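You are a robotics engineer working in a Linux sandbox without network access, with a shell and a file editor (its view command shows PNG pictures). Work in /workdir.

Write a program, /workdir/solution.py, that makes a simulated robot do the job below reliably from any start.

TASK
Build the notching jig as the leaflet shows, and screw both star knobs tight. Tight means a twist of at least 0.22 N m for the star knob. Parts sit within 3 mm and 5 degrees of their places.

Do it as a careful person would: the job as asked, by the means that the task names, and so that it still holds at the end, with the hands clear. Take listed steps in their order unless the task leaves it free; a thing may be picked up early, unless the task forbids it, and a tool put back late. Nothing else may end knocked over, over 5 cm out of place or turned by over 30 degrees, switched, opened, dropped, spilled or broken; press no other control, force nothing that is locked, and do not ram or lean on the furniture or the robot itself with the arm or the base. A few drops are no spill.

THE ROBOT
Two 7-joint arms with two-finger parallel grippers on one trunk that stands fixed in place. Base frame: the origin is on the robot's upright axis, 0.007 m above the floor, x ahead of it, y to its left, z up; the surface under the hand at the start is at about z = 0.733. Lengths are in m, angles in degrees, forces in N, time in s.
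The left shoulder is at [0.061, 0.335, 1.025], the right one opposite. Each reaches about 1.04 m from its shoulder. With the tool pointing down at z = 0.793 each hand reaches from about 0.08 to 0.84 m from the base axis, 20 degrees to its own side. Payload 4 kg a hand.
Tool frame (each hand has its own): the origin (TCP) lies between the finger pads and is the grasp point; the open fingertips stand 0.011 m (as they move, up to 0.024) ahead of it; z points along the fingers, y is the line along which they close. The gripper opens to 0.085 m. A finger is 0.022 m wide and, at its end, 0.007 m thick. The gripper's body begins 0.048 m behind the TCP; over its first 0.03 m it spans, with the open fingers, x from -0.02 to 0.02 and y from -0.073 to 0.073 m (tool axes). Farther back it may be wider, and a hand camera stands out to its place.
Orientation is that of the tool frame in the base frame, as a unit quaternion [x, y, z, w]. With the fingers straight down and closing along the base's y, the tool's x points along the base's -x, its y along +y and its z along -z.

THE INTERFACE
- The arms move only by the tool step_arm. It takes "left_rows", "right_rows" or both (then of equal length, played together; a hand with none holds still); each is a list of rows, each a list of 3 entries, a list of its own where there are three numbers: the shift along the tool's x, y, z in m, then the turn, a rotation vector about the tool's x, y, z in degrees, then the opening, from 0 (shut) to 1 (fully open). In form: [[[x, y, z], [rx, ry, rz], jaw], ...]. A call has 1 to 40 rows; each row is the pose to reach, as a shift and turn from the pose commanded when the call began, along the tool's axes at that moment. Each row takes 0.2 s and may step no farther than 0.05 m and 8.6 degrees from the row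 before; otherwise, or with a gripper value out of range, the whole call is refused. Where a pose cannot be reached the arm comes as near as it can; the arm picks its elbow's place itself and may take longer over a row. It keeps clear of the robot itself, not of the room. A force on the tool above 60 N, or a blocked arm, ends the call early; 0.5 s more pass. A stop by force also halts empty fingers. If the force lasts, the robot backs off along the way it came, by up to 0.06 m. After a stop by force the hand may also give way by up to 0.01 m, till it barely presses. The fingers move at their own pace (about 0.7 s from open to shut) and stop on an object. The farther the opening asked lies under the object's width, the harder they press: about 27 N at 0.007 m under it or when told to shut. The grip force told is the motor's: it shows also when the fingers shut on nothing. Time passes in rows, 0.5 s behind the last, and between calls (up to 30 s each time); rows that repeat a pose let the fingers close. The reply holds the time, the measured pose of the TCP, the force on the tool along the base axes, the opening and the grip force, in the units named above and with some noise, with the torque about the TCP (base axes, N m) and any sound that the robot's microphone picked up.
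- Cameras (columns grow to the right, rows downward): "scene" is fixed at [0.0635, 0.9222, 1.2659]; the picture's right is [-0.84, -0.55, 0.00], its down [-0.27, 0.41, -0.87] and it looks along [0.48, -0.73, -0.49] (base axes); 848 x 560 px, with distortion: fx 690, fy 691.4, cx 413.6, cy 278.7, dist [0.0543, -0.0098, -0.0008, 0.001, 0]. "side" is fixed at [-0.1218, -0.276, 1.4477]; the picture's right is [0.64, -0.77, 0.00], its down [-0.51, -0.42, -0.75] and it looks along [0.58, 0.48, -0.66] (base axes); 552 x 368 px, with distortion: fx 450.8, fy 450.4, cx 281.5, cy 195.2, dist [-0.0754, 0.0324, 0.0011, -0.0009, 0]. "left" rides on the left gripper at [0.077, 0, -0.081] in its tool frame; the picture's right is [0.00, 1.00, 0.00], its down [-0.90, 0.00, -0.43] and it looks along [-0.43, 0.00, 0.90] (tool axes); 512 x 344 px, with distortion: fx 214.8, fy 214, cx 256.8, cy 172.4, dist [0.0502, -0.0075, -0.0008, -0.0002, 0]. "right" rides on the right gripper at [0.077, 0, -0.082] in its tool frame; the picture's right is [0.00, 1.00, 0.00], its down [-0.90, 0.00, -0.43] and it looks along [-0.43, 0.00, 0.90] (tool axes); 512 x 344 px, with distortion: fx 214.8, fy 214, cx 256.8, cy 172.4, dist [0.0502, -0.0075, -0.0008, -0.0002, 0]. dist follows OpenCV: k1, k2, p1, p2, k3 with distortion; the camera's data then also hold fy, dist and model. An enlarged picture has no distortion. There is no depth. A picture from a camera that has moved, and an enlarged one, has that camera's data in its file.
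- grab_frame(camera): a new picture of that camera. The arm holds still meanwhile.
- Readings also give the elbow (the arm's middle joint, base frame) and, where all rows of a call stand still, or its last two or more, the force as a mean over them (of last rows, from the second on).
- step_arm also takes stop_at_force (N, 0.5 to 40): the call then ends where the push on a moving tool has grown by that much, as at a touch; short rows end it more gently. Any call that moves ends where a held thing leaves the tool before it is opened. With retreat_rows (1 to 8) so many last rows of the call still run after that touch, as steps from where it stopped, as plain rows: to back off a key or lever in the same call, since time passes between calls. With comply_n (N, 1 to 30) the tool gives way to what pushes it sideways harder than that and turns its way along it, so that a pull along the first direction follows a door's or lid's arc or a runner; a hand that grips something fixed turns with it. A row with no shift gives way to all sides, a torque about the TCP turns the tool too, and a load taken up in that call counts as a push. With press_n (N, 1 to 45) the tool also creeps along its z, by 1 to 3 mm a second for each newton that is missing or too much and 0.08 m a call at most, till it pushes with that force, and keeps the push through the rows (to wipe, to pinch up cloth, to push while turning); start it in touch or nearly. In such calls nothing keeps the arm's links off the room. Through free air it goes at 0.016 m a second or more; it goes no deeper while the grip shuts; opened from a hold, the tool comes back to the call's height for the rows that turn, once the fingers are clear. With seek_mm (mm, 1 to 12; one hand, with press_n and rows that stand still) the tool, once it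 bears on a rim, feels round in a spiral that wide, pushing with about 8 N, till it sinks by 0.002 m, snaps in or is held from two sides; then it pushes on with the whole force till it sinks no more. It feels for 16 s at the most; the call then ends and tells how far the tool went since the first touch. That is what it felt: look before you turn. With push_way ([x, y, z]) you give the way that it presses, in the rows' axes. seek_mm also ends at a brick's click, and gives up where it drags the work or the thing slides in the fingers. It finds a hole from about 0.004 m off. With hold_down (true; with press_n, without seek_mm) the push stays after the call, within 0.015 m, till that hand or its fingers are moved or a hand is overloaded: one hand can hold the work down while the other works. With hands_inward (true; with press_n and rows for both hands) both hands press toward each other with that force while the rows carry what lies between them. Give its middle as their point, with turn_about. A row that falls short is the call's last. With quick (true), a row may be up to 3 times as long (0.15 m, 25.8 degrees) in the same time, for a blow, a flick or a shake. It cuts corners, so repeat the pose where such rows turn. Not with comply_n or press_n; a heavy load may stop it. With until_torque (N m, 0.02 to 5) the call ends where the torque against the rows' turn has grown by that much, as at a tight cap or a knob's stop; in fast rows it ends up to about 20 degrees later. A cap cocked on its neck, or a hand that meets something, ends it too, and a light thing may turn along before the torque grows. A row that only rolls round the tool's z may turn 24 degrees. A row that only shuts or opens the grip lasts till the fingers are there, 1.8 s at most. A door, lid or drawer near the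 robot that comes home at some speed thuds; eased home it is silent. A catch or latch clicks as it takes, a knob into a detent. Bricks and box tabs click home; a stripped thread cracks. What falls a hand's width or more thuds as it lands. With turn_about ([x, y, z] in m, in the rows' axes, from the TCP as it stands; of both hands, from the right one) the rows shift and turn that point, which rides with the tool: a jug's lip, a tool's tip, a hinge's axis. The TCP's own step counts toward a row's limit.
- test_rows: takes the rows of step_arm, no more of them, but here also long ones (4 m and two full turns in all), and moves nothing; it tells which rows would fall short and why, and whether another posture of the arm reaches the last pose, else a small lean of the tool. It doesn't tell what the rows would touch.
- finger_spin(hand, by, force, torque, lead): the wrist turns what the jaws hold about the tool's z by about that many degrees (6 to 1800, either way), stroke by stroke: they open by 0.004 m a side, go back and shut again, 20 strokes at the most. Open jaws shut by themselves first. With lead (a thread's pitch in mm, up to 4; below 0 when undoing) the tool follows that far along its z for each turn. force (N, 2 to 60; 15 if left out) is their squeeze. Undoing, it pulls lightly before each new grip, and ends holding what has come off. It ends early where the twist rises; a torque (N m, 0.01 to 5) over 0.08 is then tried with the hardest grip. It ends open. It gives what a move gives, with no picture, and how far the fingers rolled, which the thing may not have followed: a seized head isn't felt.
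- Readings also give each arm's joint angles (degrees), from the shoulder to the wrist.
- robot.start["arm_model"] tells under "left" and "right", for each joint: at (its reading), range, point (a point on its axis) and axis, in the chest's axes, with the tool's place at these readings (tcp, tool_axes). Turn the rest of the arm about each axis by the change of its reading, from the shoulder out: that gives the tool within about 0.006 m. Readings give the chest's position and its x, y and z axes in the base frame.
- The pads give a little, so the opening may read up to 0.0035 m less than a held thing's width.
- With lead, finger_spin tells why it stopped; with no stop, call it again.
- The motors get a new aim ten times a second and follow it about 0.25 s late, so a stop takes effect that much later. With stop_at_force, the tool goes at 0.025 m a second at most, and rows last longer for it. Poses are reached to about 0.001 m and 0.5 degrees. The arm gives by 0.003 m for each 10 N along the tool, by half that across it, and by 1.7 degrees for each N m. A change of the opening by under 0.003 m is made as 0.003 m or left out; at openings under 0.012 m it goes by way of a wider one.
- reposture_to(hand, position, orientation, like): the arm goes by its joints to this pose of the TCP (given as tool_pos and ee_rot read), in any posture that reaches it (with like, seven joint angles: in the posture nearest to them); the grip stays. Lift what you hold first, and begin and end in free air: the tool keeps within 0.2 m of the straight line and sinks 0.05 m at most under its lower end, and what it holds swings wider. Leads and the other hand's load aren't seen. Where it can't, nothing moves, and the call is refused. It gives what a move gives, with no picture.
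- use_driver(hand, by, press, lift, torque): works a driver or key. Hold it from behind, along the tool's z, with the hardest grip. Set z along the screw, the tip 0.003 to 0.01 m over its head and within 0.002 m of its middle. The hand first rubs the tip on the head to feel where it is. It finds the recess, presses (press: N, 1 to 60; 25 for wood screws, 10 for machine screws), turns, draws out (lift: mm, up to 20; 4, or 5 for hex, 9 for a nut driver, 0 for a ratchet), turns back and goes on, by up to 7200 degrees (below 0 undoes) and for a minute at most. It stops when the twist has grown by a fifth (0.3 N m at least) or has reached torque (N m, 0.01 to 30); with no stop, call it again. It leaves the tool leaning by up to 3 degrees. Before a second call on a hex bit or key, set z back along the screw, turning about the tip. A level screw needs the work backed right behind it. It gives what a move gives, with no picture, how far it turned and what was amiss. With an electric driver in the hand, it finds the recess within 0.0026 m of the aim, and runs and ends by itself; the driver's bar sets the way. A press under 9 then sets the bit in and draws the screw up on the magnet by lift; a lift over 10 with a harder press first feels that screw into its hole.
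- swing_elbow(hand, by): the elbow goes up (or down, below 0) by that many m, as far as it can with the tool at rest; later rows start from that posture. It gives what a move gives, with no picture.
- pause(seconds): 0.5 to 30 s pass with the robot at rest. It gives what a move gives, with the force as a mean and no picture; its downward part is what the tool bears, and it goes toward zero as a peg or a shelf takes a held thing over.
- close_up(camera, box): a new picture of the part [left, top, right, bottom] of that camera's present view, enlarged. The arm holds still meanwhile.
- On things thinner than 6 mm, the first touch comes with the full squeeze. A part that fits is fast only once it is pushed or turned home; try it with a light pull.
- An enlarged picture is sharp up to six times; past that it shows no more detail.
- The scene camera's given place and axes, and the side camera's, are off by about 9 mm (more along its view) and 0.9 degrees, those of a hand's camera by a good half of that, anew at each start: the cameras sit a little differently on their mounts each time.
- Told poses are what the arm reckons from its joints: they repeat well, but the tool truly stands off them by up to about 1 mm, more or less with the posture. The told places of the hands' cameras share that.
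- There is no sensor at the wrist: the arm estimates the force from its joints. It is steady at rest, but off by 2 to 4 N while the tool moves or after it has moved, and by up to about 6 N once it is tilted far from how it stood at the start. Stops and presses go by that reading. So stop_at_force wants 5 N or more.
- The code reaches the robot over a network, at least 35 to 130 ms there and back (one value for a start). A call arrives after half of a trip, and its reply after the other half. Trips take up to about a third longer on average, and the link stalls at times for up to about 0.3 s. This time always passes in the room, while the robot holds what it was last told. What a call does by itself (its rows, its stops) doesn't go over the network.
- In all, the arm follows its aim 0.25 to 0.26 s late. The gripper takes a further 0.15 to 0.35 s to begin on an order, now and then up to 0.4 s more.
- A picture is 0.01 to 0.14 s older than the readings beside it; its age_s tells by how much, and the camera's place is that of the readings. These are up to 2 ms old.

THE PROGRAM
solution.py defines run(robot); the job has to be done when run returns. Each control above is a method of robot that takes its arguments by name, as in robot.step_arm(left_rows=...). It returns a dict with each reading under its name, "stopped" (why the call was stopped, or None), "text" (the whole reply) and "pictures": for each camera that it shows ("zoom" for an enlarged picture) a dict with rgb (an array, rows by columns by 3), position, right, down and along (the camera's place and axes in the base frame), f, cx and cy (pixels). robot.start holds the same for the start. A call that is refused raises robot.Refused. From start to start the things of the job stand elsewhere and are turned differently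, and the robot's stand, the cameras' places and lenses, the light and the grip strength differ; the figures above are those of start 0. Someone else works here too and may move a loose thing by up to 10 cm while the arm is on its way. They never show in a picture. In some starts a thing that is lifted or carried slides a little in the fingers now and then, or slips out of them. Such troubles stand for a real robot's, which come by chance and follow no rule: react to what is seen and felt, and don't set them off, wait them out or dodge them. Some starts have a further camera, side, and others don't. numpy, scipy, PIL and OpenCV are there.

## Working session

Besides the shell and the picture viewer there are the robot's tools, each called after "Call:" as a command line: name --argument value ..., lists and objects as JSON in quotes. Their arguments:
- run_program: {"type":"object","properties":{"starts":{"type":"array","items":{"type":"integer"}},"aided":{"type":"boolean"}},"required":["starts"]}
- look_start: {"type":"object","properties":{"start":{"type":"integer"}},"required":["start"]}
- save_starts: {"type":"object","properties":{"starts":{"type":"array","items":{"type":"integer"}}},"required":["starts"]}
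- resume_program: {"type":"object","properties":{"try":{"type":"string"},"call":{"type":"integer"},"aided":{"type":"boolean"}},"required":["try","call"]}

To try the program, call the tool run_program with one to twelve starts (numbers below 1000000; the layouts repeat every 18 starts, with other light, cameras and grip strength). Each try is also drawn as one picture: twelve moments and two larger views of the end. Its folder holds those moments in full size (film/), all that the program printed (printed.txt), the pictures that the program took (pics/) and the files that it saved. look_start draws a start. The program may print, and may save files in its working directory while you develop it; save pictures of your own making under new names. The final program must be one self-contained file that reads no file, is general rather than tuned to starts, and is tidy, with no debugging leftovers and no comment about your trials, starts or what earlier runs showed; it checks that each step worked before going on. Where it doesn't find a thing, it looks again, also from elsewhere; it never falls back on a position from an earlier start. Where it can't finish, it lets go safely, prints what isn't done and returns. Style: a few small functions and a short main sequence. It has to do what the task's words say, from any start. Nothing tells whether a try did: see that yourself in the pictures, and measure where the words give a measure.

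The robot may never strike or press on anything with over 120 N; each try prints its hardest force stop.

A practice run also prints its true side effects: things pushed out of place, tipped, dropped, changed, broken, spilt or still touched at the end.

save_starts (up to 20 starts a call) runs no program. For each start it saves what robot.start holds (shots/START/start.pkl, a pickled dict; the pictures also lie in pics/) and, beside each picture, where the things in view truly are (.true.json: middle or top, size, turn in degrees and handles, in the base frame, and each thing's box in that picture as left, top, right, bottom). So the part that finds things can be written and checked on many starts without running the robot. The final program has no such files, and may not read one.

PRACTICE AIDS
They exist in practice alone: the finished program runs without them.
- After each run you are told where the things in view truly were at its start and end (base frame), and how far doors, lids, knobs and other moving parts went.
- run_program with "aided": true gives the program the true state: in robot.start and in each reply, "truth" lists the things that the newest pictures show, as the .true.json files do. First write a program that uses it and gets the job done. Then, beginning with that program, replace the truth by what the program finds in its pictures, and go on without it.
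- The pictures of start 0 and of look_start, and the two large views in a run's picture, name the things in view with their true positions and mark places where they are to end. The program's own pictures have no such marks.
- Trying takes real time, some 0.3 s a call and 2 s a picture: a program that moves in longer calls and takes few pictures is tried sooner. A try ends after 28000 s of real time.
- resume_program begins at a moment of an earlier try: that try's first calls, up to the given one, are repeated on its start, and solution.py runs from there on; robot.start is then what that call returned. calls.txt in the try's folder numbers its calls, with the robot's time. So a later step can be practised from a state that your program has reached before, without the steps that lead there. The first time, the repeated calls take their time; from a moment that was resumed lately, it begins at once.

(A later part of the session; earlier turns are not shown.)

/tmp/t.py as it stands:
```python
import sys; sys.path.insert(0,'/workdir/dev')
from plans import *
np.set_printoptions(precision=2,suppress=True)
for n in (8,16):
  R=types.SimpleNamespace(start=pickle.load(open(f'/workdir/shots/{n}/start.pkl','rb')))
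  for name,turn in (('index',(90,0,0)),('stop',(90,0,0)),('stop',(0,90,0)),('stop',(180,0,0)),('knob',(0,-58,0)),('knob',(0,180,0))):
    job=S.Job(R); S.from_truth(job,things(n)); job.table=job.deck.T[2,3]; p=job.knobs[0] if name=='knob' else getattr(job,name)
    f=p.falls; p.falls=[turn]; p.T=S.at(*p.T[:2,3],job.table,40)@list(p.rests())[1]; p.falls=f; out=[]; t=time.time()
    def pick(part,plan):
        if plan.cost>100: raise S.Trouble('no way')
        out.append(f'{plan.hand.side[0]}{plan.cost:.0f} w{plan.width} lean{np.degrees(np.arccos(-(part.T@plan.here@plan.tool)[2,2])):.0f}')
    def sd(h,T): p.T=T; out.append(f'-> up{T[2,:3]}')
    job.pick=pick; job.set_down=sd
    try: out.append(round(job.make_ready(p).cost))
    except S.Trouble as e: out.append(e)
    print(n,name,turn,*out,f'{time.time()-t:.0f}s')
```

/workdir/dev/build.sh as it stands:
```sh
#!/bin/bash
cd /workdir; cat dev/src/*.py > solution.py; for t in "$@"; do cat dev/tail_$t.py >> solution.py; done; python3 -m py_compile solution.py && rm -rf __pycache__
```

```bash
cd /workdir; cp -r dev/src /tmp/src_032; dev/build.sh log; wc -l solution.py; cat dev/tail_log.py; cat dev/lg.sh; cat dev/ins.sh
```

```text
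1506 solution.py

# ======== development tail: logging
import time as _time, pickle as _pickle
np.set_printoptions(precision=2, suppress=True, linewidth=200)
_LOG = open('log.txt', 'w')
def log(*a): print(*a, file=_LOG, flush=True)
class Spy:
    def __init__(s, robot):
        s._r = robot; s.start = robot.start; s.Refused = robot.Refused; s.n = 0; s.truth = {}; s.last = robot.start
        s.rec = open('rec.pkl', 'wb'); _pickle.dump(('start', {}, robot.start), s.rec)
    def __getattr__(s, name):
        def call(**kw):
            r = getattr(s._r, name)(**kw); s.n += 1; s.last = r
            _pickle.dump((name, kw, r), s.rec); s.rec.flush()
            for k in r:
                if 'sound' in k or 'heard' in k or 'microph' in k: log('  SOUND', k, r[k]); r[k] == 'thud' or print('SOUND', r[k], s.n)
            side = kw.get('hand') or ('left' if 'left_rows' in kw else 'right' if 'right_rows' in kw else None)
            if side and 'time' in r:
                rows = kw.get(side + '_rows')
                extra = {k: v for k, v in kw.items() if not k.endswith('rows') and k not in ('hand', 'position', 'orientation', 'like', 'push_way')}
                other = {k: v for k, v in r.items() if not k.startswith(('left', 'right', 'chest', 'stopped')) and k not in ('text', 'time', 'truth', 'pictures', 'stopped')}
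                log(f"   #{s.n} t={r['time']} {name[:4]} {side[0]}", (f"{len(rows)}r {np.array(rows[-1][0]) * 1000} {np.round(rows[-1][1], 1)}" if rows else ''), extra or '',
                    '->', np.array(r[side + '_tool_pos']) * 1000, 'F', r[side + '_force'], 'Tz', r[side + '_torque'][2], 'w', round(r[side + '_gripper_width'] * 1000, 1), r[side + '_grip_force'],
                    'q', np.round(r[side + '_joint angles']).astype(int).tolist(), (r['stopped'] or '')[:90], other or '')
            return r
        return call
_fit = fit
def fit(views, parts, free, reach, scene=()):
    b = {k: k.T for k in free}; t = _time.time()
    q = _fit(views, parts, free, reach, scene)
    import sys
    if sys._getframe(1).f_code.co_name == 'follow_slide' or (sys._getframe(1).f_code.co_name == 'tried' and reach > 2): return q
    log('  fit', [p.name for p in parts], len(views), f'r{reach} q={q:.2f} {_time.time() - t:.1f}s', *[offset(b[k], k.T) for k in list(free)[:2]], '@', parts[0].T[:3, 3], round(bearing(parts[0].T[:, 0]), 2))
    return q
def _traced(name):
    f = getattr(Job, name)
    def g(self, *a, **k):
        if name != 'plan': log(name.upper(), [getattr(x, 'name', None) or x.side for x in a if isinstance(x, (Body, Hand))], 'call', getattr(self.robot, 'n', ''))
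        try: r = f(self, *a, **k)
        except Trouble as e:
            if not hasattr(e, 'told'): e.told = 1; log('TROUBLE', e, self.robot.n); print('@', self.robot.n, end=' ')
            raise
        if name == 'plan' and r[0] < 100 and np.allclose(a[1], a[0].home): log('  plan', round(r[0], 2), r[1].side, offset(DOWN, r[2]), offset(r[2], r[3])[3].round())
        if name == 'plan_tightening': log('  plan', round(r[0], 2), r[1].side, r[6] is not None and (apply(inv(self.deck.T), r[6][:3, 3]), yaw_and_lean(r[6])))
        return r
    setattr(Job, name, g)
for _n in ('plan', 'pick', 'present', 'insert', 'check_seat', 'calibrate', 'screw', 'survey', 'relay', 'recover', 'mount', 'tighten', 'plan_tightening', 'start_thread', 'set_down', 'draw_near'):
    if hasattr(Job, _n): _traced(_n)
_mh = Job.measure_load
def _measure_load(self, hand):
    part = hand.load; g = part.local; q = _mh(self, hand); log('  held', part.name, round(q, 2)); d = offset(g, part.local)
    if abs(d).max() > 1e-3: log('  SLID', part.name, d)
    if abs(d).max() > 2: print('SLID', part.name, round(abs(d).max()), end='; ')
    return q
Job.measure_load = _measure_load
_mt = Hand.mean_twist
def _mean_twist(self, about, step):
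    v = _mt(self, about, step)
    if step > 0: self.felt = v
    else: log('  TWIST', round(self.felt - v, 2)); print('TW', round(self.felt - v, 2), end='; ')
    return v
Hand.mean_twist = _mean_twist
for _n in ('inspect', 'take_stock', 'pass_over', 'search', 'drag'): _traced(_n)
_tr = Job.tried
def _tried(self, part, views, guesses, reach=None):
    o = _tr(self, part, views, guesses, reach)
    if o and not reach and (len(o) > 4 or best_of(o)[0] < SURE or len(views) < 4):
        log('  tried', part.name, len(o), *[f'{q:.2f}{T[:3, 3].round()}{T[2, :3]}' for q, T in sorted(o, key=FIRST, reverse=True)[:2]])
    return o
Job.tried = _tried
_run = run
def run(robot):
    _run(Spy(robot))
#!/bin/bash
# condensed log: lg.sh RUN[_START] [width]
a=${1%%_*}; b='*'; [[ $1 == *_* ]] && b=${1##*_}
f=$(ls -d /workdir/runs/$(printf %03d $a)_start$b | head -1)/log.txt
grep -v '^   #.* step [lr] [0-9]*r \[[^]]*\] \[[^]]*\]  -> .*\]  *$' $f | sed -E "s/ q \[[^]]*\]//; s/stopped in row ([0-9]+) \((left|right) hand\): /STOP\1 /; s/the force on the tool changed.*/force/; s/ +/ /g; s/\[ /[/g; s/ \]/]/g; s/ 0\.[0-9]s / /; s/'//g" | cut -c1-${2:-170}
#!/bin/bash
# summary of insertions
for d in "$@"; do echo -n "$(basename $d): "; awk '/^INSERT/{gsub(/.*, .|.\] call.*/,""); printf "| %s ", substr($0,1,5); on=1; next} /^[A-Z]/{on=0} on && /seek_mm/{printf "S"; next} on && /press_n/{printf "P"; next} on && /stop_at_force/{printf (/stopped/ ? "f" : "l")}' $d/log.txt; echo; done
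```

Call:
run_program --starts '[28,30,32,33,34,35,38,39,41,42]'

```text
start 28: the program ran to its end; ended at 1156 s after 589 calls; force stops 0; side effects: none; picture: runs/032_start28/film.png
truly, at the start (base frame, m): jig deck middle [0.48, 0.294, 0.777], turned -83.0 degrees; low bridge middle [0.513, 0.583, 0.759], turned 29.0 degrees; dark index block middle [0.414, 0.078, 0.749], turned 92.0 degrees; notched fence middle [0.325, 0.393, 0.771], turned -85.0 degrees; stop block middle [0.64, 0.253, 0.764], turned 131.0 degrees; washer middle [0.592, 0.079, 0.766], turned -79.0 degrees; washer middle [0.603, 0.026, 0.766], turned -79.0 degrees; star knob middle [0.49, -0.088, 0.753], turned -155.0 degrees; star knob middle [0.653, 0.189, 0.753], turned 21.0 degrees; dark wedge middle [0.332, 0.74, 0.784], turned -83.0 degrees; dark wedge middle [0.325, 0.799, 0.784], turned -83.0 degrees; wedge holder middle [0.328, 0.77, 0.755], turned -83.0 degrees; washer holder middle [0.602, 0.028, 0.755], turned -79.0 degrees; leaflet middle [0.81, 0.302, 0.873], turned -84.0 degrees
truly, at the end (base frame, m): jig deck middle [0.482, 0.293, 0.777], turned -84.0 degrees; low bridge middle [0.412, 0.287, 0.779], turned -84.0 degrees; dark index block middle [0.535, 0.246, 0.763], turned 96.0 degrees; notched fence middle [0.539, 0.299, 0.791], turned -85.0 degrees; stop block middle [0.533, 0.366, 0.788], turned 5.0 degrees; washer middle [0.528, 0.423, 0.804], turned 39.0 degrees; washer middle [0.551, 0.175, 0.804], turned -145.0 degrees; star knob middle [0.552, 0.173, 0.821], turned -78.0 degrees; star knob middle [0.526, 0.423, 0.818], turned -154.0 degrees; dark wedge middle [0.332, 0.74, 0.784], turned -83.0 degrees; dark wedge middle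 [0.325, 0.799, 0.784], turned -83.0 degrees; wedge holder middle [0.328, 0.77, 0.755], turned -83.0 degrees
@ 175 Trouble: the star knob was not found
@ 211 Trouble: the star knob was not found
@ 242 Trouble: the star knob was not found
TW 0.05; TW 0.52; TW 0.23; The jig is built and both star knobs are tight.

start 30: the program ran to its end; ended at 1056 s after 535 calls; force stops 0; side effects: none; picture: runs/032_start30/film.png
truly, at the start (base frame, m): jig deck middle [0.454, 0.189, 0.783], turned 27.0 degrees; low bridge middle [0.531, 0.498, 0.766], turned -15.0 degrees; dark index block middle [0.599, 0.02, 0.756], turned -27.0 degrees; notched fence middle [0.385, 0.369, 0.778], turned -176.0 degrees; stop block middle [0.343, -0.195, 0.771], turned 179.0 degrees; washer middle [0.524, -0.035, 0.772], turned -87.0 degrees; washer middle [0.526, -0.089, 0.772], turned -87.0 degrees; star knob middle [0.369, -0.112, 0.759], turned 142.0 degrees; star knob middle [0.386, -0.041, 0.759], turned 4.0 degrees; washer holder middle [0.526, -0.087, 0.761], turned -87.0 degrees; leaflet middle [0.785, 0.084, 0.879], turned -83.0 degrees
truly, at the end (base frame, m): jig deck middle [0.455, 0.193, 0.783], turned 26.0 degrees; low bridge middle [0.486, 0.13, 0.786], turned 26.0 degrees; dark index block middle [0.481, 0.259, 0.77], turned 26.0 degrees; notched fence middle [0.43, 0.245, 0.798], turned 26.0 degrees; stop block middle [0.369, 0.216, 0.795], turned -64.0 degrees; washer middle [0.318, 0.191, 0.81], turned -102.0 degrees; washer middle [0.543, 0.3, 0.81], turned -20.0 degrees; star knob middle [0.317, 0.189, 0.824], turned -109.0 degrees; star knob middle [0.542, 0.301, 0.824], turned 105.0 degrees; dark wedge middle [0.312, 0.639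, 0.791], turned -87.0 degrees; dark wedge middle [0.309, 0.699, 0.791], turned -87.0 degrees; wedge holder middle [0.31, 0.669, 0.762], turned -87.0 degrees
TW 0.44; TW 0.5; The jig is built and both star knobs are tight.

start 32: the program ran to its end; ended at 1050 s after 545 calls; force stops 0; side effects: none; picture: runs/032_start32/film.png
truly, at the start (base frame, m): jig deck middle [0.545, 0.065, 0.781], turned 175.0 degrees; low bridge middle [0.521, 0.386, 0.763], turned 157.0 degrees; dark index block middle [0.316, -0.088, 0.753], turned 161.0 degrees; notched fence middle [0.53, 0.252, 0.775], turned 170.0 degrees; stop block middle [0.428, -0.111, 0.768], turned 109.0 degrees; washer middle [0.624, -0.162, 0.77], turned -91.0 degrees; washer middle [0.623, -0.216, 0.77], turned -91.0 degrees; star knob middle [0.336, 0.117, 0.757], turned -20.0 degrees; star knob middle [0.53, -0.139, 0.757], turned 64.0 degrees; washer holder middle [0.623, -0.214, 0.759], turned -91.0 degrees
truly, at the end (base frame, m): jig deck middle [0.547, 0.066, 0.781], turned 175.0 degrees; low bridge middle [0.553, 0.135, 0.783], turned 175.0 degrees; dark index block middle [0.491, 0.022, 0.767], turned 175.0 degrees; notched fence middle [0.541, 0.008, 0.795], turned 175.0 degrees; stop block middle [0.609, 0.002, 0.792], turned 85.0 degrees; washer middle [0.418, 0.019, 0.808], turned -127.0 degrees; washer middle [0.666, -0.002, 0.808], turned -141.0 degrees; star knob middle [0.668, -0.002, 0.822], turned 36.0 degrees; star knob middle [0.416, 0.018, 0.822], turned -179.0 degrees; dark wedge middle [0.457, 0.544, 0.788], turned -96.0 degrees; wedge holder middle [0.461, 0.574, 0.759], turned -96.0 degrees
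TW 0.58; TW 0.59; @ 461 Trouble: the stop block does not sit in its place
The jig is built and both star knobs are tight.

start 33: the program ran to its end; ended at 1049 s after 548 calls; force stops 0; side effects: none; picture: runs/032_start33/film.png
truly, at the start (base frame, m): jig deck middle [0.37, 0.169, 0.77], turned -93.0 degrees; low bridge middle [0.47, 0.528, 0.752], turned 1.0 degrees; dark index block middle [0.699, -0.096, 0.742], turned -46.0 degrees; notched fence middle [0.518, 0.281, 0.764], turned 91.0 degrees; stop block middle [0.555, -0.014, 0.757], turned -3.0 degrees; washer middle [0.514, -0.106, 0.759], turned -100.0 degrees; washer middle [0.504, -0.159, 0.759], turned -100.0 degrees; star knob middle [0.379, -0.15, 0.746], turned -11.0 degrees; star knob middle [0.299, -0.095, 0.746], turned 38.0 degrees; washer holder middle [0.505, -0.158, 0.748], turned -100.0 degrees; leaflet middle [0.767, 0.18, 0.866], turned -90.0 degrees
truly, at the end (base frame, m): jig deck middle [0.372, 0.17, 0.77], turned -94.0 degrees; low bridge middle [0.303, 0.175, 0.772], turned -94.0 degrees; dark index block middle [0.416, 0.115, 0.756], turned 86.0 degrees; notched fence middle [0.43, 0.167, 0.784], turned -94.0 degrees; stop block middle [0.435, 0.235, 0.781], turned -4.0 degrees; washer middle [0.439, 0.291, 0.797], turned -157.0 degrees; washer middle [0.422, 0.041, 0.797], turned -43.0 degrees; star knob middle [0.422, 0.043, 0.811], turned 59.0 degrees; star knob middle [0.438, 0.292, 0.811], turned 130.0 degrees; dark wedge middle [0.282, 0.596, 0.777], turned -84.0 degrees; dark wedge middle [0.276, 0.656, 0.777], turned -84.0 degrees; wedge holder middle [0.279, 0.626, 0.748], turned -84.0 degrees
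@ 174 Trouble: the star knob is not where it was expected
TW 0.44; TW 0.45; The jig is built and both star knobs are tight.

start 34: the program ran to its end; ended at 1330 s after 531 calls; force stops 0; side effects: none; picture: runs/032_start34/film.png
truly, at the start (base frame, m): jig deck middle [0.656, 0.198, 0.781], turned 9.0 degrees; low bridge middle [0.873, 0.397, 0.763], turned -41.0 degrees; dark index block middle [0.398, -0.135, 0.753], turned 69.0 degrees; notched fence middle [0.776, 0.377, 0.775], turned -42.0 degrees; stop block middle [0.432, -0.071, 0.768], turned 168.0 degrees; washer middle [0.635, -0.092, 0.77], turned -127.0 degrees; washer middle [0.603, -0.135, 0.77], turned -127.0 degrees; star knob middle [0.502, 0.016, 0.757], turned 39.0 degrees; star knob middle [0.377, -0.015, 0.757], turned 76.0 degrees; washer holder middle [0.604, -0.134, 0.759], turned -127.0 degrees; leaflet middle [0.85, -0.095, 0.877], turned -127.0 degrees
truly, at the end (base frame, m): jig deck middle [0.708, 0.338, 0.781], turned -51.0 degrees; low bridge middle [0.873, 0.397, 0.763], turned -41.0 degrees; dark index block middle [0.778, 0.327, 0.767], turned -51.0 degrees; notched fence middle [0.754, 0.374, 0.795], turned -51.0 degrees; stop block middle [0.432, -0.071, 0.768], turned 168.0 degrees; washer middle [0.635, -0.092, 0.77], turned -127.0 degrees; washer middle [0.603, -0.135, 0.77], turned -127.0 degrees; star knob middle [0.502, 0.016, 0.757], turned 39.0 degrees; star knob middle [0.377, -0.015, 0.757], turned 76.0 degrees
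SLID fence 3; @ 104 Trouble: the deck is not where it was expected
SLID fence 4; @ 181 Trouble: the fence does not go home
SLID fence 2; @ 248 Trouble: the fence was not found
@ 358 Trouble: the fence was not found
SLID fence 4; @ 463 Trouble: the fence does not go home
SLID fence 5; @ 526 Trouble: the fence does not sit in its place
Stopped at the fence: it did not work in 6 attempts. Not done: fence, washer, washer, star knob, star knob, stop block, bridge

start 35: the program ran to its end; ended at 979 s after 510 calls; force stops 0; side effects: none; picture: runs/032_start35/film.png
truly, at the start (base frame, m): jig deck middle [0.379, 0.261, 0.773], turned 101.0 degrees; low bridge middle [0.412, 0.566, 0.755], turned -171.0 degrees; dark index block middle [0.61, 0.188, 0.745], turned 33.0 degrees; notched fence middle [0.463, 0.482, 0.767], turned 2.0 degrees; stop block middle [0.405, -0.094, 0.76], turned 79.0 degrees; washer middle [0.595, -0.005, 0.762], turned -100.0 degrees; washer middle [0.585, -0.058, 0.762], turned -100.0 degrees; star knob middle [0.354, 0.042, 0.749], turned -131.0 degrees; star knob middle [0.43, 0.0, 0.749], turned 140.0 degrees; leaflet middle [0.759, 0.407, 0.869], turned -82.0 degrees; washer holder middle [0.586, -0.056, 0.751], turned -100.0 degrees
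truly, at the end (base frame, m): jig deck middle [0.382, 0.26, 0.773], turned 102.0 degrees; low bridge middle [0.451, 0.274, 0.775], turned 102.0 degrees; dark index block middle [0.325, 0.301, 0.759], turned 101.0 degrees; notched fence middle [0.325, 0.248, 0.787], turned 101.0 degrees; stop block middle [0.339, 0.182, 0.784], turned -169.0 degrees; washer middle [0.35, 0.126, 0.8], turned -31.0 degrees; washer middle [0.301, 0.371, 0.8], turned 22.0 degrees; star knob middle [0.351, 0.125, 0.814], turned -41.0 degrees; star knob middle [0.3, 0.37, 0.814], turned -117.0 degrees; dark wedge middle [0.308, 0.69, 0.78], turned -84.0 degrees; dark wedge middle [0.302, 0.75, 0.78], turned -84.0 degrees; wedge holder middle [0.305, 0.72, 0.751], turned -84.0 degrees
TW 0.44; TW 0.69; The jig is built and both star knobs are tight.

start 38: the program ran to its end; ended at 1007 s after 527 calls; force stops 0; side effects: none; picture: runs/032_start38/film.png
truly, at the start (base frame, m): jig deck middle [0.635, 0.183, 0.781], turned -147.0 degrees; low bridge middle [0.634, 0.541, 0.764], turned -166.0 degrees; dark index block middle [0.475, -0.192, 0.754], turned 6.0 degrees; notched fence middle [0.658, 0.407, 0.776], turned 1.0 degrees; stop block middle [0.664, -0.136, 0.769], turned -137.0 degrees; washer middle [0.794, -0.001, 0.77], turned -97.0 degrees; washer middle [0.788, -0.054, 0.77], turned -97.0 degrees; star knob middle [0.602, -0.008, 0.757], turned 165.0 degrees; star knob middle [0.503, -0.128, 0.757], turned 83.0 degrees; washer holder middle [0.788, -0.052, 0.759], turned -97.0 degrees
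truly, at the end (base frame, m): jig deck middle [0.601, 0.164, 0.781], turned -150.0 degrees; low bridge middle [0.566, 0.225, 0.784], turned -150.0 degrees; dark index block middle [0.581, 0.097, 0.768], turned 30.0 degrees; notched fence middle [0.631, 0.113, 0.796], turned -150.0 degrees; stop block middle [0.689, 0.148, 0.793], turned -60.0 degrees; washer middle [0.739, 0.177, 0.808], turned -23.0 degrees; washer middle [0.523, 0.051, 0.808], turned -100.0 degrees; star knob middle [0.739, 0.176, 0.822], turned -72.0 degrees; star knob middle [0.522, 0.052, 0.822], turned 145.0 degrees; dark wedge middle [0.467, 0.65, 0.789], turned -85.0 degrees; dark wedge middle [0.462, 0.71, 0.789], turned -85.0 degrees; wedge holder middle [0.464, 0.68, 0.76], turned -85.0 degrees
SLID star knob 4; TW 0.54; TW 0.53; The jig is built and both star knobs are tight.

start 39: the program ran to its end; ended at 1287 s after 619 calls; force stops 0; side effects: none; picture: runs/032_start39/film.png
truly, at the start (base frame, m): jig deck middle [0.581, 0.142, 0.775], turned -174.0 degrees; low bridge middle [0.612, 0.507, 0.758], turned -178.0 degrees; dark index block middle [0.492, 0.006, 0.748], turned 26.0 degrees; notched fence middle [0.782, 0.202, 0.77], turned -90.0 degrees; stop block middle [0.709, -0.047, 0.763], turned -82.0 degrees; washer middle [0.623, -0.115, 0.764], turned -85.0 degrees; washer middle [0.627, -0.169, 0.764], turned -85.0 degrees; star knob middle [0.473, -0.169, 0.751], turned -115.0 degrees; star knob middle [0.771, -0.121, 0.751], turned -45.0 degrees; washer holder middle [0.627, -0.167, 0.753], turned -85.0 degrees
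truly, at the end (base frame, m): jig deck middle [0.55, 0.116, 0.775], turned -177.0 degrees; low bridge middle [0.546, 0.186, 0.778], turned -177.0 degrees; dark index block middle [0.501, 0.066, 0.762], turned 3.0 degrees; notched fence middle [0.553, 0.058, 0.79], turned -177.0 degrees; stop block middle [0.622, 0.062, 0.787], turned -86.0 degrees; washer middle [0.678, 0.066, 0.802], turned -42.0 degrees; washer middle [0.429, 0.051, 0.802], turned -102.0 degrees; star knob middle [0.43, 0.051, 0.816], turned -23.0 degrees; star knob middle [0.679, 0.067, 0.816], turned 49.0 degrees; dark wedge middle [0.52, 0.612, 0.783], turned -90.0 degrees; dark wedge middle [0.52, 0.672, 0.783], turned -90.0 degrees; wedge holder middle [0.52, 0.642, 0.754], turned -90.0 degrees
@ 213 Trouble: the star knob is not where it was expected
TW 0.5; TW 0.02; TW 0.46; @ 538 Trouble: the stop block is not where it was expected
The jig is built and both star knobs are tight.

start 41: the program ran to its end; ended at 846 s after 461 calls; force stops 0; side effects: none; picture: runs/032_start41/film.png
truly, at the start (base frame, m): jig deck middle [0.673, 0.183, 0.775], turned -105.0 degrees; low bridge middle [0.618, 0.527, 0.758], turned -162.0 degrees; dark index block middle [0.537, -0.044, 0.748], turned 24.0 degrees; notched fence middle [0.669, 0.392, 0.77], turned 3.0 degrees; stop block middle [0.564, -0.223, 0.763], turned -139.0 degrees; washer middle [0.774, -0.047, 0.764], turned -97.0 degrees; washer middle [0.767, -0.1, 0.764], turned -97.0 degrees; star knob middle [0.48, 0.261, 0.751], turned -19.0 degrees; star knob middle [0.549, -0.137, 0.751], turned -81.0 degrees
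truly, at the end (base frame, m): jig deck middle [0.64, 0.164, 0.775], turned -105.0 degrees; low bridge middle [0.618, 0.527, 0.758], turned -162.0 degrees; dark index block middle [0.674, 0.102, 0.762], turned 75.0 degrees; notched fence middle [0.696, 0.149, 0.79], turned -105.0 degrees; stop block middle [0.564, -0.223, 0.763], turned -139.0 degrees; washer middle [0.729, 0.27, 0.802], turned 1.0 degrees; washer middle [0.664, 0.029, 0.802], turned -29.0 degrees; star knob middle [0.73, 0.271, 0.816], turned 47.0 degrees; star knob middle [0.664, 0.027, 0.823], turned -105.0 degrees; dark wedge middle [0.506, 0.63, 0.783], turned -84.0 degrees; dark wedge middle [0.5, 0.69, 0.783], turned -84.0 degrees; wedge holder middle [0.503, 0.66, 0.754], turned -84.0 degrees
TW 0.3; @ 366 Trouble: the deck cannot be held for tightening
@ 388 Trouble: the deck cannot be held for tightening
@ 406 Trouble: the deck cannot be held for tightening
@ 424 Trouble: the deck cannot be held for tightening
@ 442 Trouble: the deck cannot be held for tightening
@ 460 Trouble: the deck cannot be held for tightening
Stopped at the star knob: it did not work in 6 attempts. Not done: star knob, stop block, bridge

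start 42: the program ran to its end; ended at 1213 s after 590 calls; force stops 0; side effects: none; picture: runs/032_start42/film.png
truly, at the start (base frame, m): jig deck middle [0.414, 0.248, 0.778], turned -86.0 degrees; low bridge middle [0.457, 0.623, 0.761], turned 7.0 degrees; dark index block middle [0.238, 0.235, 0.751], turned 120.0 degrees; notched fence middle [0.367, 0.494, 0.773], turned 21.0 degrees; stop block middle [0.457, -0.029, 0.766], turned -154.0 degrees; washer middle [0.547, 0.037, 0.767], turned -67.0 degrees; washer middle [0.568, -0.013, 0.767], turned -67.0 degrees; star knob middle [0.366, 0.028, 0.754], turned 48.0 degrees; star knob middle [0.387, -0.045, 0.754], turned -44.0 degrees; leaflet middle [0.758, 0.288, 0.874], turned -84.0 degrees
truly, at the end (base frame, m): jig deck middle [0.417, 0.254, 0.778], turned -87.0 degrees; low bridge middle [0.347, 0.25, 0.781], turned -87.0 degrees; dark index block middle [0.468, 0.204, 0.765], turned 93.0 degrees; notched fence middle [0.475, 0.256, 0.793], turned -87.0 degrees; stop block middle [0.472, 0.324, 0.79], turned -177.0 degrees; washer middle [0.469, 0.381, 0.805], turned 59.0 degrees; washer middle [0.482, 0.132, 0.805], turned -15.0 degrees; star knob middle [0.467, 0.381, 0.819], turned -163.0 degrees; star knob middle [0.482, 0.133, 0.819], turned 56.0 degrees; dark wedge middle [0.284, 0.7, 0.786], turned -86.0 degrees; dark wedge middle [0.28, 0.759, 0.786], turned -86.0 degrees; wedge holder middle [0.282, 0.73, 0.757], turned -86.0 degrees
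@ 94 Trouble: the fence slipped out of the fingers
TW 0.04; TW 0.22; TW 0.61; TW 0.54; The jig is built and both star knobs are tight.
```

```bash
cd /workdir; dev/lg.sh 32_28 200 | awk '/MOUNT .star knob/{c++} c>=1' | head -150
```

```text
MOUNT [star knob] call 175
TROUBLE the star knob was not found 175
RECOVER [] call 175
 #181 t=356.1 repo l -> [330.1 499.9 1059.8] F [-1.0, -1.9, -1.3] Tz -0.15 w 43.5 0.0 
TAKE_STOCK [] call 181
SURVEY [] call 181
 #190 t=371.8 repo l -> [329.9 500.4 1059.9] F [0.4, -1.5, -1.3] Tz -0.24 w 84.8 0.1 
SEARCH [star knob] call 198
 tried star knob 32 0.53[668. 190. 757.][1. 0. 0.] 0.46[348. 724. 765.][0. 0. -1.]
 tried star knob 26 0.55[570. 239. 761.][0.86 -0.05 0.5] 0.49[561. 281. 763.][0.84 0.05 0.53]
INSPECT [star knob] call 198
 #199 t=401.0 repo r -> [330. -499.4 1059.7] F [-1.4, 0.1, 0.3] Tz 0.11 w 85.2 0.1 
 tried star knob 8 0.22[557. 290. 760.][-0. -0. 1.] 0.20[566. 238. 753.][0.82 -0.05 0.58]
 tried star knob 6 0.24[547. 287. 757.][-0.04 0.56 0.83] 0.23[549. 300. 765.][0.57 -0.03 0.82]
 tried star knob 6 0.21[563. 242. 770.][0.26 0. -0.96] 0.16[552. 249. 783.][-0.35 0.08 -0.93]
 tried star knob 6 0.19[542. 198. 781.][0.68 0.03 -0.73] 0.17[555. 185. 781.][0.02 -0.62 -0.78]
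 tried star knob 6 0.16[560. 282. 765.][-0.37 0.02 0.93] 0.15[566. 289. 754.][0.09 -0.45 0.89]
 tried star knob 6 0.19[547. 257. 782.][0.31 -0.02 -0.95] 0.17[545. 244. 783.][0.08 -0.53 -0.84]
 tried star knob 6 0.22[545. 233. 755.][0.97 -0.02 -0.24] 0.18[545. 241. 757.][0.73 0.47 0.5]
 tried star knob 6 0.30[563. 281. 764.][0.77 0.48 0.43] 0.23[557. 277. 759.][0.73 -0.53 0.44]
 tried star knob 6 0.21[569. 235. 755.][0.99 0.08 0.11] 0.20[568. 228. 755.][0.68 -0.64 0.36]
 tried star knob 2 0.19[644. 194. 757.][1. 0. -0.] 0.17[668. 188. 757.][1. 0. 0.]
 tried star knob 6 0.22[640. 189. 761.][0.73 -0.49 -0.47] 0.22[640. 192. 755.][0.87 0.29 -0.4]
 tried star knob 6 0.25[667. 188. 765.][0.95 -0.32 0.] 0.24[667. 189. 763.][0.77 0.64 -0.]
 tried star knob 2 0.14[539. 160. 777.][1. 0. 0.] 0.13[564. 152. 777.][1. -0. -0.]
 tried star knob 6 0.20[568. 154. 780.][0.97 -0.04 -0.24] 0.18[568. 157. 792.][0.8 -0.08 -0.59]
 tried star knob 6 0.18[544. 159. 783.][0.94 -0.28 -0.2] 0.14[544. 157. 790.][0.8 -0.48 -0.37]
MOUNT [star knob] call 211
TROUBLE the star knob was not found 211
RECOVER [] call 211
 #212 t=422.0 repo l -> [330. 499.7 1059.7] F [-0.1, -1.1, -0.5] Tz -0.23 w 84.8 0.1 
TAKE_STOCK [] call 212
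SURVEY [] call 212
 #221 t=436.6 repo l -> [329.5 499.8 1060.3] F [0.4, -2.7, -1.0] Tz -0.14 w 84.8 0.1 
 tried deck 1 0.71[479. 293. 740.][0. -0. 1.]
SEARCH [deck] call 229
 tried deck 3 0.71[479. 293. 740.][0. -0. 1.] 0.48[478. 290. 732.][0. -0. 1.]
 tried leaflet 1 0.70[811. 303. 741.][0.01 -0. 1.]
SEARCH [leaflet] call 229
 tried leaflet 3 0.70[811. 303. 741.][0.01 -0. 1.] 0.63[810. 304. 740.][0. -0. 1.]
SEARCH [star knob] call 229
 tried star knob 32 0.38[422. -175. 747.][0.9 0.01 0.43] 0.37[593. -170. 740.][0. -0. 1.]
 tried star knob 30 0.50[545. 156. 777.][1. -0. -0.] 0.48[571. 149. 777.][1. -0. 0.]
INSPECT [star knob] call 229
 #230 t=468.2 repo r -> [330.1 -500. 1059.9] F [1.8, 1.2, 1.4] Tz 0.0 w 85.2 0.0 
 tried star knob 3 0.24[540. 160. 777.][1. 0. 0.] 0.16[567. 215. 777.][1. 0. 0.]
 tried star knob 6 0.18[562. 211. 793.][0.72 -0.07 -0.69] 0.17[567. 211. 783.][0.83 -0.54 0.17]
 tried star knob 6 0.16[564. 158. 793.][0.83 -0.55 -0.11] 0.12[567. 153. 775.][0.82 0.56 -0.1]
 tried star knob 6 0.23[540. 164. 785.][0.77 -0.62 0.16] 0.20[546. 157. 784.][0.98 -0.12 -0.17]
 tried star knob 8 0.47[549. 238. 759.][0.84 -0.1 0.54] 0.27[534. 285. 777.][1. 0. 0.]
 tried star knob 6 0.37[535. 281. 764.][0.82 -0.57 0.04] 0.24[533. 286. 776.][0.96 -0.08 -0.28]
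 tried star knob 6 0.21[548. 257. 775.][0.31 0.07 -0.95] 0.18[563. 259. 781.][-0.11 0.58 -0.8]
 tried star knob 6 0.31[559. 276. 783.][0.93 -0.04 -0.36] 0.26[561. 278. 777.][0.81 -0.58 -0.03]
 tried star knob 6 0.29[556. 254. 784.][0.62 -0.58 0.53] 0.28[552. 242. 768.][0.97 0. 0.23]
 tried star knob 6 0.18[555. 295. 758.][0.2 0.6 0.77] 0.17[551. 277. 756.][-0.34 -0.04 0.94]
 tried star knob 6 0.16[550. 293. 792.][0.3 0.13 -0.94] 0.14[562. 282. 783.][-0.48 0.04 -0.88]
 tried star knob 6 0.21[569. 294. 766.][1. 0. 0.02] 0.15[569. 283. 757.][0.59 -0.5 0.64]
 tried star knob 6 0.21[540. 276. 759.][0.98 -0.17 0.1] 0.16[540. 279. 762.][0.61 -0.77 0.16]
 tried star knob 8 0.18[555. 413. 753.][0.83 -0.09 0.55] 0.18[515. 439. 762.][0.8 -0.01 0.6]
 tried star knob 6 0.15[541. 399. 749.][-0.3 0.06 0.95] 0.15[545. 411. 750.][0.29 0.07 0.95]
 tried star knob 6 0.24[530. 414. 775.][0.33 0.02 -0.94] 0.15[526. 414. 784.][0.77 0.17 -0.62]
 tried star knob 6 0.19[530. 414. 771.][-0.24 0.01 -0.97] 0.17[525. 419. 785.][-0.68 -0.01 -0.73]
 tried star knob 6 0.15[540. 423. 761.][0.21 0.6 0.77] 0.14[531. 404. 759.][-0.64 -0.01 0.77]
 tried star knob 6 0.20[558. 415. 764.][1. 0.04 0.01] 0.20[548. 421. 753.][0.5 0.6 0.63]
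 tried star knob 6 0.24[510. 442. 770.][0.76 -0.6 0.24] 0.21[517. 437. 755.][0.67 0.07 0.74]
 tried star knob 6 0.25[526. 404. 757.][0.99 -0.06 0.14] 0.16[526. 406. 756.][0.65 -0.58 0.48]
 tried star knob 6 0.23[534. 441. 749.][0.52 -0.18 0.84] 0.22[540. 455. 777.][1. 0.04 0.02]
MOUNT [star knob] call 242
TROUBLE the star knob was not found 242
RECOVER [] call 242
 #243 t=489.8 repo l -> [330. 499.9 1060.3] F [-0.9, -2.1, -0.5] Tz -0.28 w 84.8 0.1 
TAKE_STOCK [] call 243
SURVEY [] call 243
 #252 t=505.4 repo l -> [330.1 500.5 1060.] F [0.7, -2.7, -0.3] Tz -0.22 w 84.8 0.0 
SEARCH [star knob] call 260
 tried star knob 32 0.83[652. 189. 740.][-0. -0. 1.] 0.51[353. 722. 765.][0. -0. -1.]
MOUNT [star knob] call 260
 plan 0.22 left [-0. -0. -28.62 -0. 0. -90.] 0.0
PICK [star knob] call 260
 #261 t=528.1 repo r -> [329.8 -499.6 1059.9] F [-0.7, 0.3, 0.0] Tz -0.06 w 85.2 0.1 
 fit [star knob] 1 r4 q=0.89 [-1.22 -0.89 -0.06 -0.01 -0. -0.1] @ [651.63 187.83 740.01] 21.73
 fit [star knob] 1 r2 q=0.93 [0.11 0.32 -0.08 -0.02 0. -0.26] @ [651.61 188.17 739.93] 21.47
 #267 t=538.0 step l 12r [-0.02 -0.1 31.91] [0. 0. 0.] {stop_at_force: 8} -> [652.2 188.1 769.] F [0.0, -2.8, -0.6] Tz -0.15 w 48.8 0.0 
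 fit [star knob] 1 r2 q=0.84 [-0.82 -0.1 -0.04 -0.01 -0. 0.24] @ [650.89 187.76 739.89] 22.2
PRESENT [left, star knob] call 270
 held star knob 0.99
 fit [deck] 2 r6 q=0.87 [0.18 -0.21 -0.01 0.02 0. 0.07] @ [478.47 292.31 739.9] -83.34
 held star knob 0.88
 fit [deck] 2 r2 q=0.93 [-0.01 0.23 -0.08 0.01 -0.04 0.03] @ [478.69 292.35 739.81] -83.31
START_THREAD [left, star knob] call 279
 #280 t=554.9 step l 8r [-0.02 0.03 9.] [0. -0. -0.] {stop_at_force: 8} -> [520.4 423. 841.2] F [-1.7, -1.0, 5.3] Tz -0.13 w 36.7 35.0 
 #281 t=559.5 step l 20r [-0.1 2.87 0.5] [0.2 0.2 144.] {press_n: 5} -> [522.6 424.2 840.8] F [-1.0, -1.8, 5.1] Tz -0.23 w 36.7 34.1 
 held star knob 0.89
 fit [deck] 2 r3 q=0.81 [0.02 0.2 -0.03 0. -0.01 0.08] @ [478.9 292.35 739.78] -83.23
CHECK_SEAT [left, star knob] call 286
 fit [deck] 2 r4 q=0.74 [-0.07 0.09 0.02 -0.01 -0. -0.17] @ [478.98 292.43 739.81] -83.4
 fit [star knob] 2 r2 q=0.83 [-0.3 0.35 -0.09 -0. 0. 0.01] @ [521.81 423.24 811.47] 60.88
TIGHTEN [star knob] call 289
PLAN_TIGHTENING [star knob] call 289
 plan 0.21 left (array([132.02, -45.01, 43.68]), (np.float64(180.0), array([0., 0., -0.])))
 #295 t=583.4 step r 15r [-0.08 0.04 20.] [-0. 0. 0.] {stop_at_force: 8} -> [449.4 156. 784.2] F [-1.3, 0.7, 2.1] Tz 0.09 w 0.0 24.8 STOP15 force
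 #296 t=585.1 step r 6r [0. 0. -0.] [-0. 0. 0.] {press_n: 14, hold_down: True} -> [449.5 156. 784.1] F [-4.1, -3.4, 13.9] Tz 0.09 w 0.0 25.2 
 fit [star knob] 1 r4 q=0.91 [-0.24 0.57 -0.85 -0.01 0. 0.03] @ [522.27 422.82 810.62] -155.09
 fit [star knob] 1 r2 q=0.91 [0.31 -0.25 -0.14 -0. -0. -0.04] @ [521.89 422.92 810.48] -155.13
 #303 t=593.1 step l 12r [-0. 0. 31.2] [-0. 0. 0.] {stop_at_force: 8} -> [520.4 422. 839.6] F [-0.3, -2.5, -0.5] Tz -0.27 w 49.1 0.1 
SCREW [left, star knob] call 303
 #305 t=602.2 step l 20r [1.64 2.48 0.5] [-0. 0. 144.] {until_torque: 0.38} -> [522.3 425. 839.] F [0.3, -0.8, -1.7] Tz -0.05 w 36.7 35.2 
 #310 t=618.2 step l 20r [1.44 1.1 0.5] [0. -0. 144.] {until_torque: 0.38} -> [522.1 425.2 838.4] F [1.8, 2.3, -0.7] Tz -0.1 w 36.7 34.3 
 fit [star knob] 1 r3 q=0.87 [-0.62 -0.08 0.22 -0.01 0. -0.03] @ [522.41 423.25 809.7] -154.7
 fit [star knob] 1 r3 q=0.39 [-0.87 -0.43 1.05 -0.01 0. -10.9] @ [522.13 423.86 810.54] -141.56
 fit [star knob] 1 r3 q=0.90 [-0.36 -0.68 0.71 -0.01 0. 23.62] @ [522.23 423.61 810.2] -155.05
 #317 t=633.4 step l 20r [0.9 2.64 0.49] [-0.3 0.6 144.] {until_torque: 0.38} -> [522.9 425. 838.3] F [-2.2, 1.5, 2.4] Tz -0.2 w 36.7 34.8 
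 #322 t=647.5 step l 20r [0.23 1.97 0.51] [0.3 -0.6 144.] {until_torque: 0.38} -> [523.4 424.8 837.8] F [0.8, 2.2, -1.6] Tz -0.25 w 36.7 35.0 
 fit [star knob] 1 r3 q=0.92 [-0.48 0.5 0.13 -0.01 0. 0.13] @ [523.06 423. 808.84] -154.76
 fit [star knob] 1 r3 q=0.80 [-0.58 -0.2 1.25 0. 0. -22.72] @ [522.64 423.82 809.95] -153.61
 fit [star knob] 1 r3 q=0.82 [-0.56 0.06 0.47 0. -0.01 22.86] @ [522.97 423.21 809.17] -156.03
 #329 t=662.5 step l 20r [1.45 2.22 0.49] [0.6 0.3 144.] {until_torque: 0.38} -> [523.3 425. 837.2] F [0.4, 2.0, -0.6] Tz -0.37 w 36.7 34.6 
 #334 t=677.7 step l 20r [-0.39 1.59 0.5] [-0.5 0.3 144.] {until_torque: 0.38} -> [524.1 424.9 836.6] F [-0.8, 0.9, 1.1] Tz -0.19 w 36.7 34.6 
 fit [star knob] 1 r3 q=0.90 [-0.94 0.06 -0.02 -0.01 0.01 -0.34] @ [523.92 423.35 807.82] -154.78
 fit [star knob] 1 r3 q=0.51 [-1.03 0.04 0.59 0. 0. -19.55] @ [523.76 423.76 808.43] -150.0
 fit [star knob] 1 r3 q=0.89 [-0.77 -0.57 0.34 -0. -0. 23.08] @ [523.81 423.59 808.18] -155.36
 #341 t=692.7 step l 20r [1.3 2.52 0.52] [-1.2 -0.3 144.] {until_torque: 0.38} -> [524.6 425.3 836.5] F [-1.5, 1.0, -1.0] Tz -0.18 w 36.7 34.7 
 #346 t=707.0 step l 20r [0.9 1.3 0.5] [-0.2 -0.2 144.] {until_torque: 0.38} -> [524.6 425.1 835.1] F [0.9, 1.3, -0.2] Tz -0.22 w 36.7 34.9 
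 fit [star knob] 1 r3 q=0.92 [-0.32 -0.12 0.09 -0.01 0. 0.23] @ [524.17 423.59 806.9] -154.81
 fit [star knob] 1 r3 q=0.36 [-0.58 -0.54 0.87 -0.01 0. -3.58] @ [523.9 424.15 807.68] -134.62
 fit [star knob] 1 r3 q=0.82 [-0.21 -0.33 0.31 0. -0. 22.9] @ [524.13 423.69 807.12] -156.14
 #353 t=722.7 step l 20r [0.87 2.15 0.49] [-0.3 0.6 144.] {until_torque: 0.38} -> [524.9 425.2 835.5] F [-0.3, 3.1, -0.2] Tz -0.25 w 36.7 34.4 
 #358 t=736.2 step l 20r [0.13 1.87 0.5] [0.2 -0.2 144.] {until_torque: 0.38} -> [525.3 425. 834.5] F [1.9, 1.3, -0.3] Tz -0.21 w 36.7 34.6 
 fit [star knob] 1 r3 q=0.90 [-0.61 0.31 -0.21 -0.01 0. -0.18] @ [524.85 423.58 805.7] -154.83
 fit [star knob] 1 r3 q=0.36 [-0.43 0.54 -0.11 0. 0. -0.96] @ [524.86 423.57 805.79] -131.61
 fit [star knob] 1 r3 q=0.79 [-0.57 -0.18 0.18 0.01 -0. 22.05] @ [524.74 423.79 806.08] -156.6
 #365 t=751.5 step l 20r [1.32 2.94 0.49] [0.1 0.6 144.] {until_torque: 0.38} -> [525.7 425.2 833.9] F [0.6, -3.3, -0.4] Tz -0.28 w 36.7 35.0 
 #370 t=765.5 step l 20r [0.34 1.47 0.5] [0.2 0.2 144.] {until_torque: 0.38} -> [526.2 425.1 833.5] F [0.6, 2.0, 0.6] Tz -0.23 w 36.7 34.4 
 fit [star knob] 1 r3 q=0.87 [-0.79 0.37 0.04 -0.01 0.01 -0.05] @ [525.72 423.58 804.74] -154.63
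 fit [star knob] 1 r3 q=0.38 [-0.78 0.14 0.79 -0. 0. -11.53] @ [525.46 424.08 805.49] -142.1
 fit [star knob] 1 r3 q=0.66 [-1. 0.26 -0.17 0.01 -0. 20.5] @ [525.85 423.34 804.53] -158.07
 #377 t=779.7 step l 20r [1.2 2.31 0.49] [0.9 0.4 144.] {until_torque: 0.38} -> [524.5 424. 833.3] F [-1.0, -2.1, -1.9] Tz -0.1 w 36.7 35.0 STOP10 the torque grew by the amount asked; the commanded po
 TWIST 0.05
 fit [star knob] 1 r3 q=0.92 [-0.28 -0.23 0.47 0. -0. -24.02] @ [525.85 423.92 804.97] -173.9
 fit [star knob] 1 r3 q=0.47 [-0.41 -0.23 0.68 -0.01 0. 14.91] @ [525.77 424.05 805.18] -110.98
 fit [star knob] 1 r3 q=0.89 [-0.35 0.08 -0.07 -0.01 -0.01 -0.09] @ [526.07 423.54 804.43] -173.98
 #395 t=809.4 step l 20r [-0.05 2.45 0.49] [0.2 0.6 144.] {until_torque: 0.38} -> [527.4 424.3 833.8] F [1.1, 0.0, 1.4] Tz -0.03 w 36.7 34.4 
 fit [star knob] 1 r3 q=0.84 [-0.46 0.52 -0.57 -0.01 0. 0.04] @ [526.37 423.45 803.9] -173.99
 fit [star knob] 1 r3 q=0.31 [-0.51 -0.04 0.38 0. 0. -1.91] @ [526.28 424.21 804.85] -151.93
 fit [star knob] 1 r3 q=0.66 [-0.4 -0.23 0.15 -0. 0. 21.64] @ [526.3 424.01 804.62] -176.38
 #402 t=821.4 step l 20r [1.77 2.49 0.49] [0.4 0.4 144.] {until_torque: 0.38} -> [523.3 423.7 833.3] F [-2.4, -1.9, -2.6] Tz -0.49 w 36.7 35.0 STOP6 the torque grew by the amount asked; the commanded 
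 TWIST 0.52
MOUNT [star knob] call 420
 plan 0.07 left [-0. -0. -28.62 -0. 0. -90.] 0.0
PICK [star knob] call 420
```

```bash
cd /workdir; dev/lg.sh 32_28 150 | awk '/MOUNT .star knob. call 420/{c++} /MOUNT .stop/{c=0} c>=1' | grep -v 'r3 q=0\.[0-6]' | head -70; cat dev/calls.sh; ls runs/032_start28 runs/032_start28/pics | head -20
```

```text
MOUNT [star knob] call 420
 plan 0.07 left [-0. -0. -28.62 -0. 0. -90.] 0.0
PICK [star knob] call 420
 fit [star knob] 1 r4 q=0.95 [-1.09 1.68 -0.02 -0. 0. 0.87] @ [491.13 -87.07 739.76] 61.39
 fit [star knob] 1 r2 q=0.92 [-0.04 0.2 -0.06 -0.01 0.01 0.] @ [490.94 -87.01 739.69] 61.39
 #429 t=866.4 step l 12r [-0.05 -0.18 31.59] [0. -0. -0.] {stop_at_force: 8} -> [490.8 -86.3 768.4] F [-0.6, -1.5, -1.6] Tz -0.06 w 49.6 0.0 
 fit [star knob] 1 r2 q=0.82 [-1.31 0.07 -0.05 -0.01 0.01 0.14] @ [490.26 -88.13 739.64] 61.65
PRESENT [left, star knob] call 432
 held star knob 0.88
 fit [deck] 2 r6 q=0.82 [-1.21 2.58 0. -0. -0. -0.9] @ [481.4 293.92 739.81] -84.31
 held star knob 0.94
 fit [deck] 2 r2 q=0.92 [-0.21 -0.2 -0.02 0.02 -0. 0.01] @ [481.18 294.11 739.78] -84.3
START_THREAD [left, star knob] call 443
 #444 t=882.4 step l 8r [0.07 0.03 9.] [-0. -0. 0.] {stop_at_force: 8} -> [550.3 175.9 841.1] F [0.4, -3.4, 4.7] Tz -0.11 w 36.7 34.6 
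 #445 t=887.0 step l 20r [1.14 2.46 0.49] [0.9 0. 144.] {press_n: 5} -> [553.1 175.7 840.5] F [-0.6, 0.0, 6.0] Tz -0.11 w 36.7 34.8 
 held star knob 0.98
 fit [deck] 2 r3 q=0.96 [0.14 0.19 -0.05 0.02 0.04 0.1] @ [481.38 293.99 739.73] -84.2
CHECK_SEAT [left, star knob] call 450
 fit [deck] 2 r4 q=0.80 [-0.08 0.13 0.03 0.01 0.01 -0.04] @ [481.5 294.08 739.76] -84.24
 fit [star knob] 2 r2 q=0.89 [0.09 0.27 -0.06 -0.02 0. -0.03] @ [551.88 175.78 811.19] -11.9
TIGHTEN [star knob] call 453
PLAN_TIGHTENING [star knob] call 453
 plan 2.06 right (array([-132. , -9.99, 43.68]), (np.float64(180.0), array([0., 0., -0.])))
 #460 t=916.3 step l 15r [-0.08 -0.08 20.] [0. -0. -0.] {stop_at_force: 8} -> [458.3 424.5 784.2] F [-0.5, -1.6, -1.6] Tz -0.11 w 0.0 28.6 STOP14 forc
 #461 t=918.1 step l 6r [-0. 0. 0.] [0. -0. -0.] {press_n: 14, hold_down: True} -> [458.3 424.4 784.1] F [-3.7, -2.3, 13.1] Tz -0.1 w 0.0 24.9 
 fit [star knob] 1 r4 q=0.95 [-0.67 0.35 -1.21 -0.01 0. -0.07] @ [552.64 175.74 809.98] -155.97
 fit [star knob] 1 r2 q=0.93 [0.07 -0.04 -0.09 -0.01 0. 0.11] @ [552.56 175.75 809.88] -155.85
 #465 t=922.5 step r 12r [0.15 -0.13 31.86] [-0. -0. -0.] {stop_at_force: 8} -> [551.1 175.5 838.8] F [-0.8, 0.9, 1.4] Tz 0.15 w 48.8 0.1 
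SCREW [right, star knob] call 465
 #467 t=929.1 step r 20r [0.41 2.45 0.5] [-0.2 -0.2 144.] {until_torque: 0.38} -> [553.4 176.8 839.3] F [0.7, 1.2, 2.9] Tz -0.05 w 36.7 34.8 
 #472 t=943.2 step r 20r [0.22 2.43 0.51] [0.8 -0.9 144.] {until_torque: 0.38} -> [554.1 177.1 837.3] F [-0.8, 3.4, 1.5] Tz 0.01 w 36.7 34.4 
 fit [star knob] 1 r3 q=0.95 [-0.65 -0.06 0.15 -0.01 0. -0.18] @ [553.13 176.07 809.04] -155.96
 fit [star knob] 1 r3 q=0.95 [-0.55 -0.37 0.24 -0.01 0.01 23.44] @ [553.1 176.12 809.12] -156.33
 #479 t=961.8 step r 20r [0.91 1.69 0.5] [0.2 -0.2 144.] {until_torque: 0.38} -> [553.9 177.2 838.4] F [-0.2, 0.7, 3.5] Tz 0.22 w 36.7 34.9 
 #484 t=975.9 step r 20r [0.7 2.04 0.5] [0.2 0.2 144.] {until_torque: 0.38} -> [554.1 176.7 838.] F [0.8, -0.5, 3.1] Tz -0.02 w 36.7 34.7 
 fit [star knob] 1 r3 q=0.94 [-0.04 0.21 0.23 -0.01 0. -0.03] @ [553.25 175.9 808.26] -155.87
 #491 t=994.6 step r 20r [-0.68 2.71 0.49] [0.7 0.6 144.] {until_torque: 0.38} -> [554.6 176.5 835.7] F [-0.5, 3.3, -1.1] Tz 0.04 w 36.7 35.4 
 #496 t=1008.4 step r 20r [1.12 2.13 0.5] [-0.2 0.2 144.] {until_torque: 0.38} -> [553.8 177. 836.9] F [-1.7, -0.4, 1.0] Tz -0.04 w 36.7 35.2 
 fit [star knob] 1 r3 q=0.96 [0.07 -0.19 -0.22 -0.01 0. 0.3] @ [553.11 176.05 807.04] -155.98
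 #503 t=1021.7 step r 20r [0.81 2.21 0.49] [0.1 0.6 144.] {until_torque: 0.38} -> [552. 176.4 836.2] F [2.0, 1.8, 0.3] Tz 0.21 w 36.7 35.1 STOP6 the t
 TWIST 0.23
#!/bin/bash
# calls.sh RUN_START a b: the log between two calls
a=${1%%_*}; f=/workdir/runs/$(printf %03d $a)_start${1##*_}/log.txt
awk -v a=$2 -v b=$3 '/^   #/{n=substr($1,2)+0} n>=a&&n<=b' $f | grep -v "^PLAN" | sed -E "s/ t=[0-9.]+//; s/stopped in row ([0-9]+) \((left|right) hand\): /STOP\1 /; s/the force on the tool changed.*/force/; s/ Tz [-0-9.]+//; s/ +/ /g; s/\[ /[/g; s/ \]/]/g; s/ 0\.[0-9]s / /; s/'//g" | cut -c1-${4:-190}
runs/032_start28:
calls.txt
film
film.png
log.txt
pics
printed.txt
rec.pkl
solution.py

runs/032_start28/pics:
000_left.json
000_left.png
000_right.json
000_right.png
000_scene.json
000_scene.png
000_side.json
000_side.png
007_zoom.json
```

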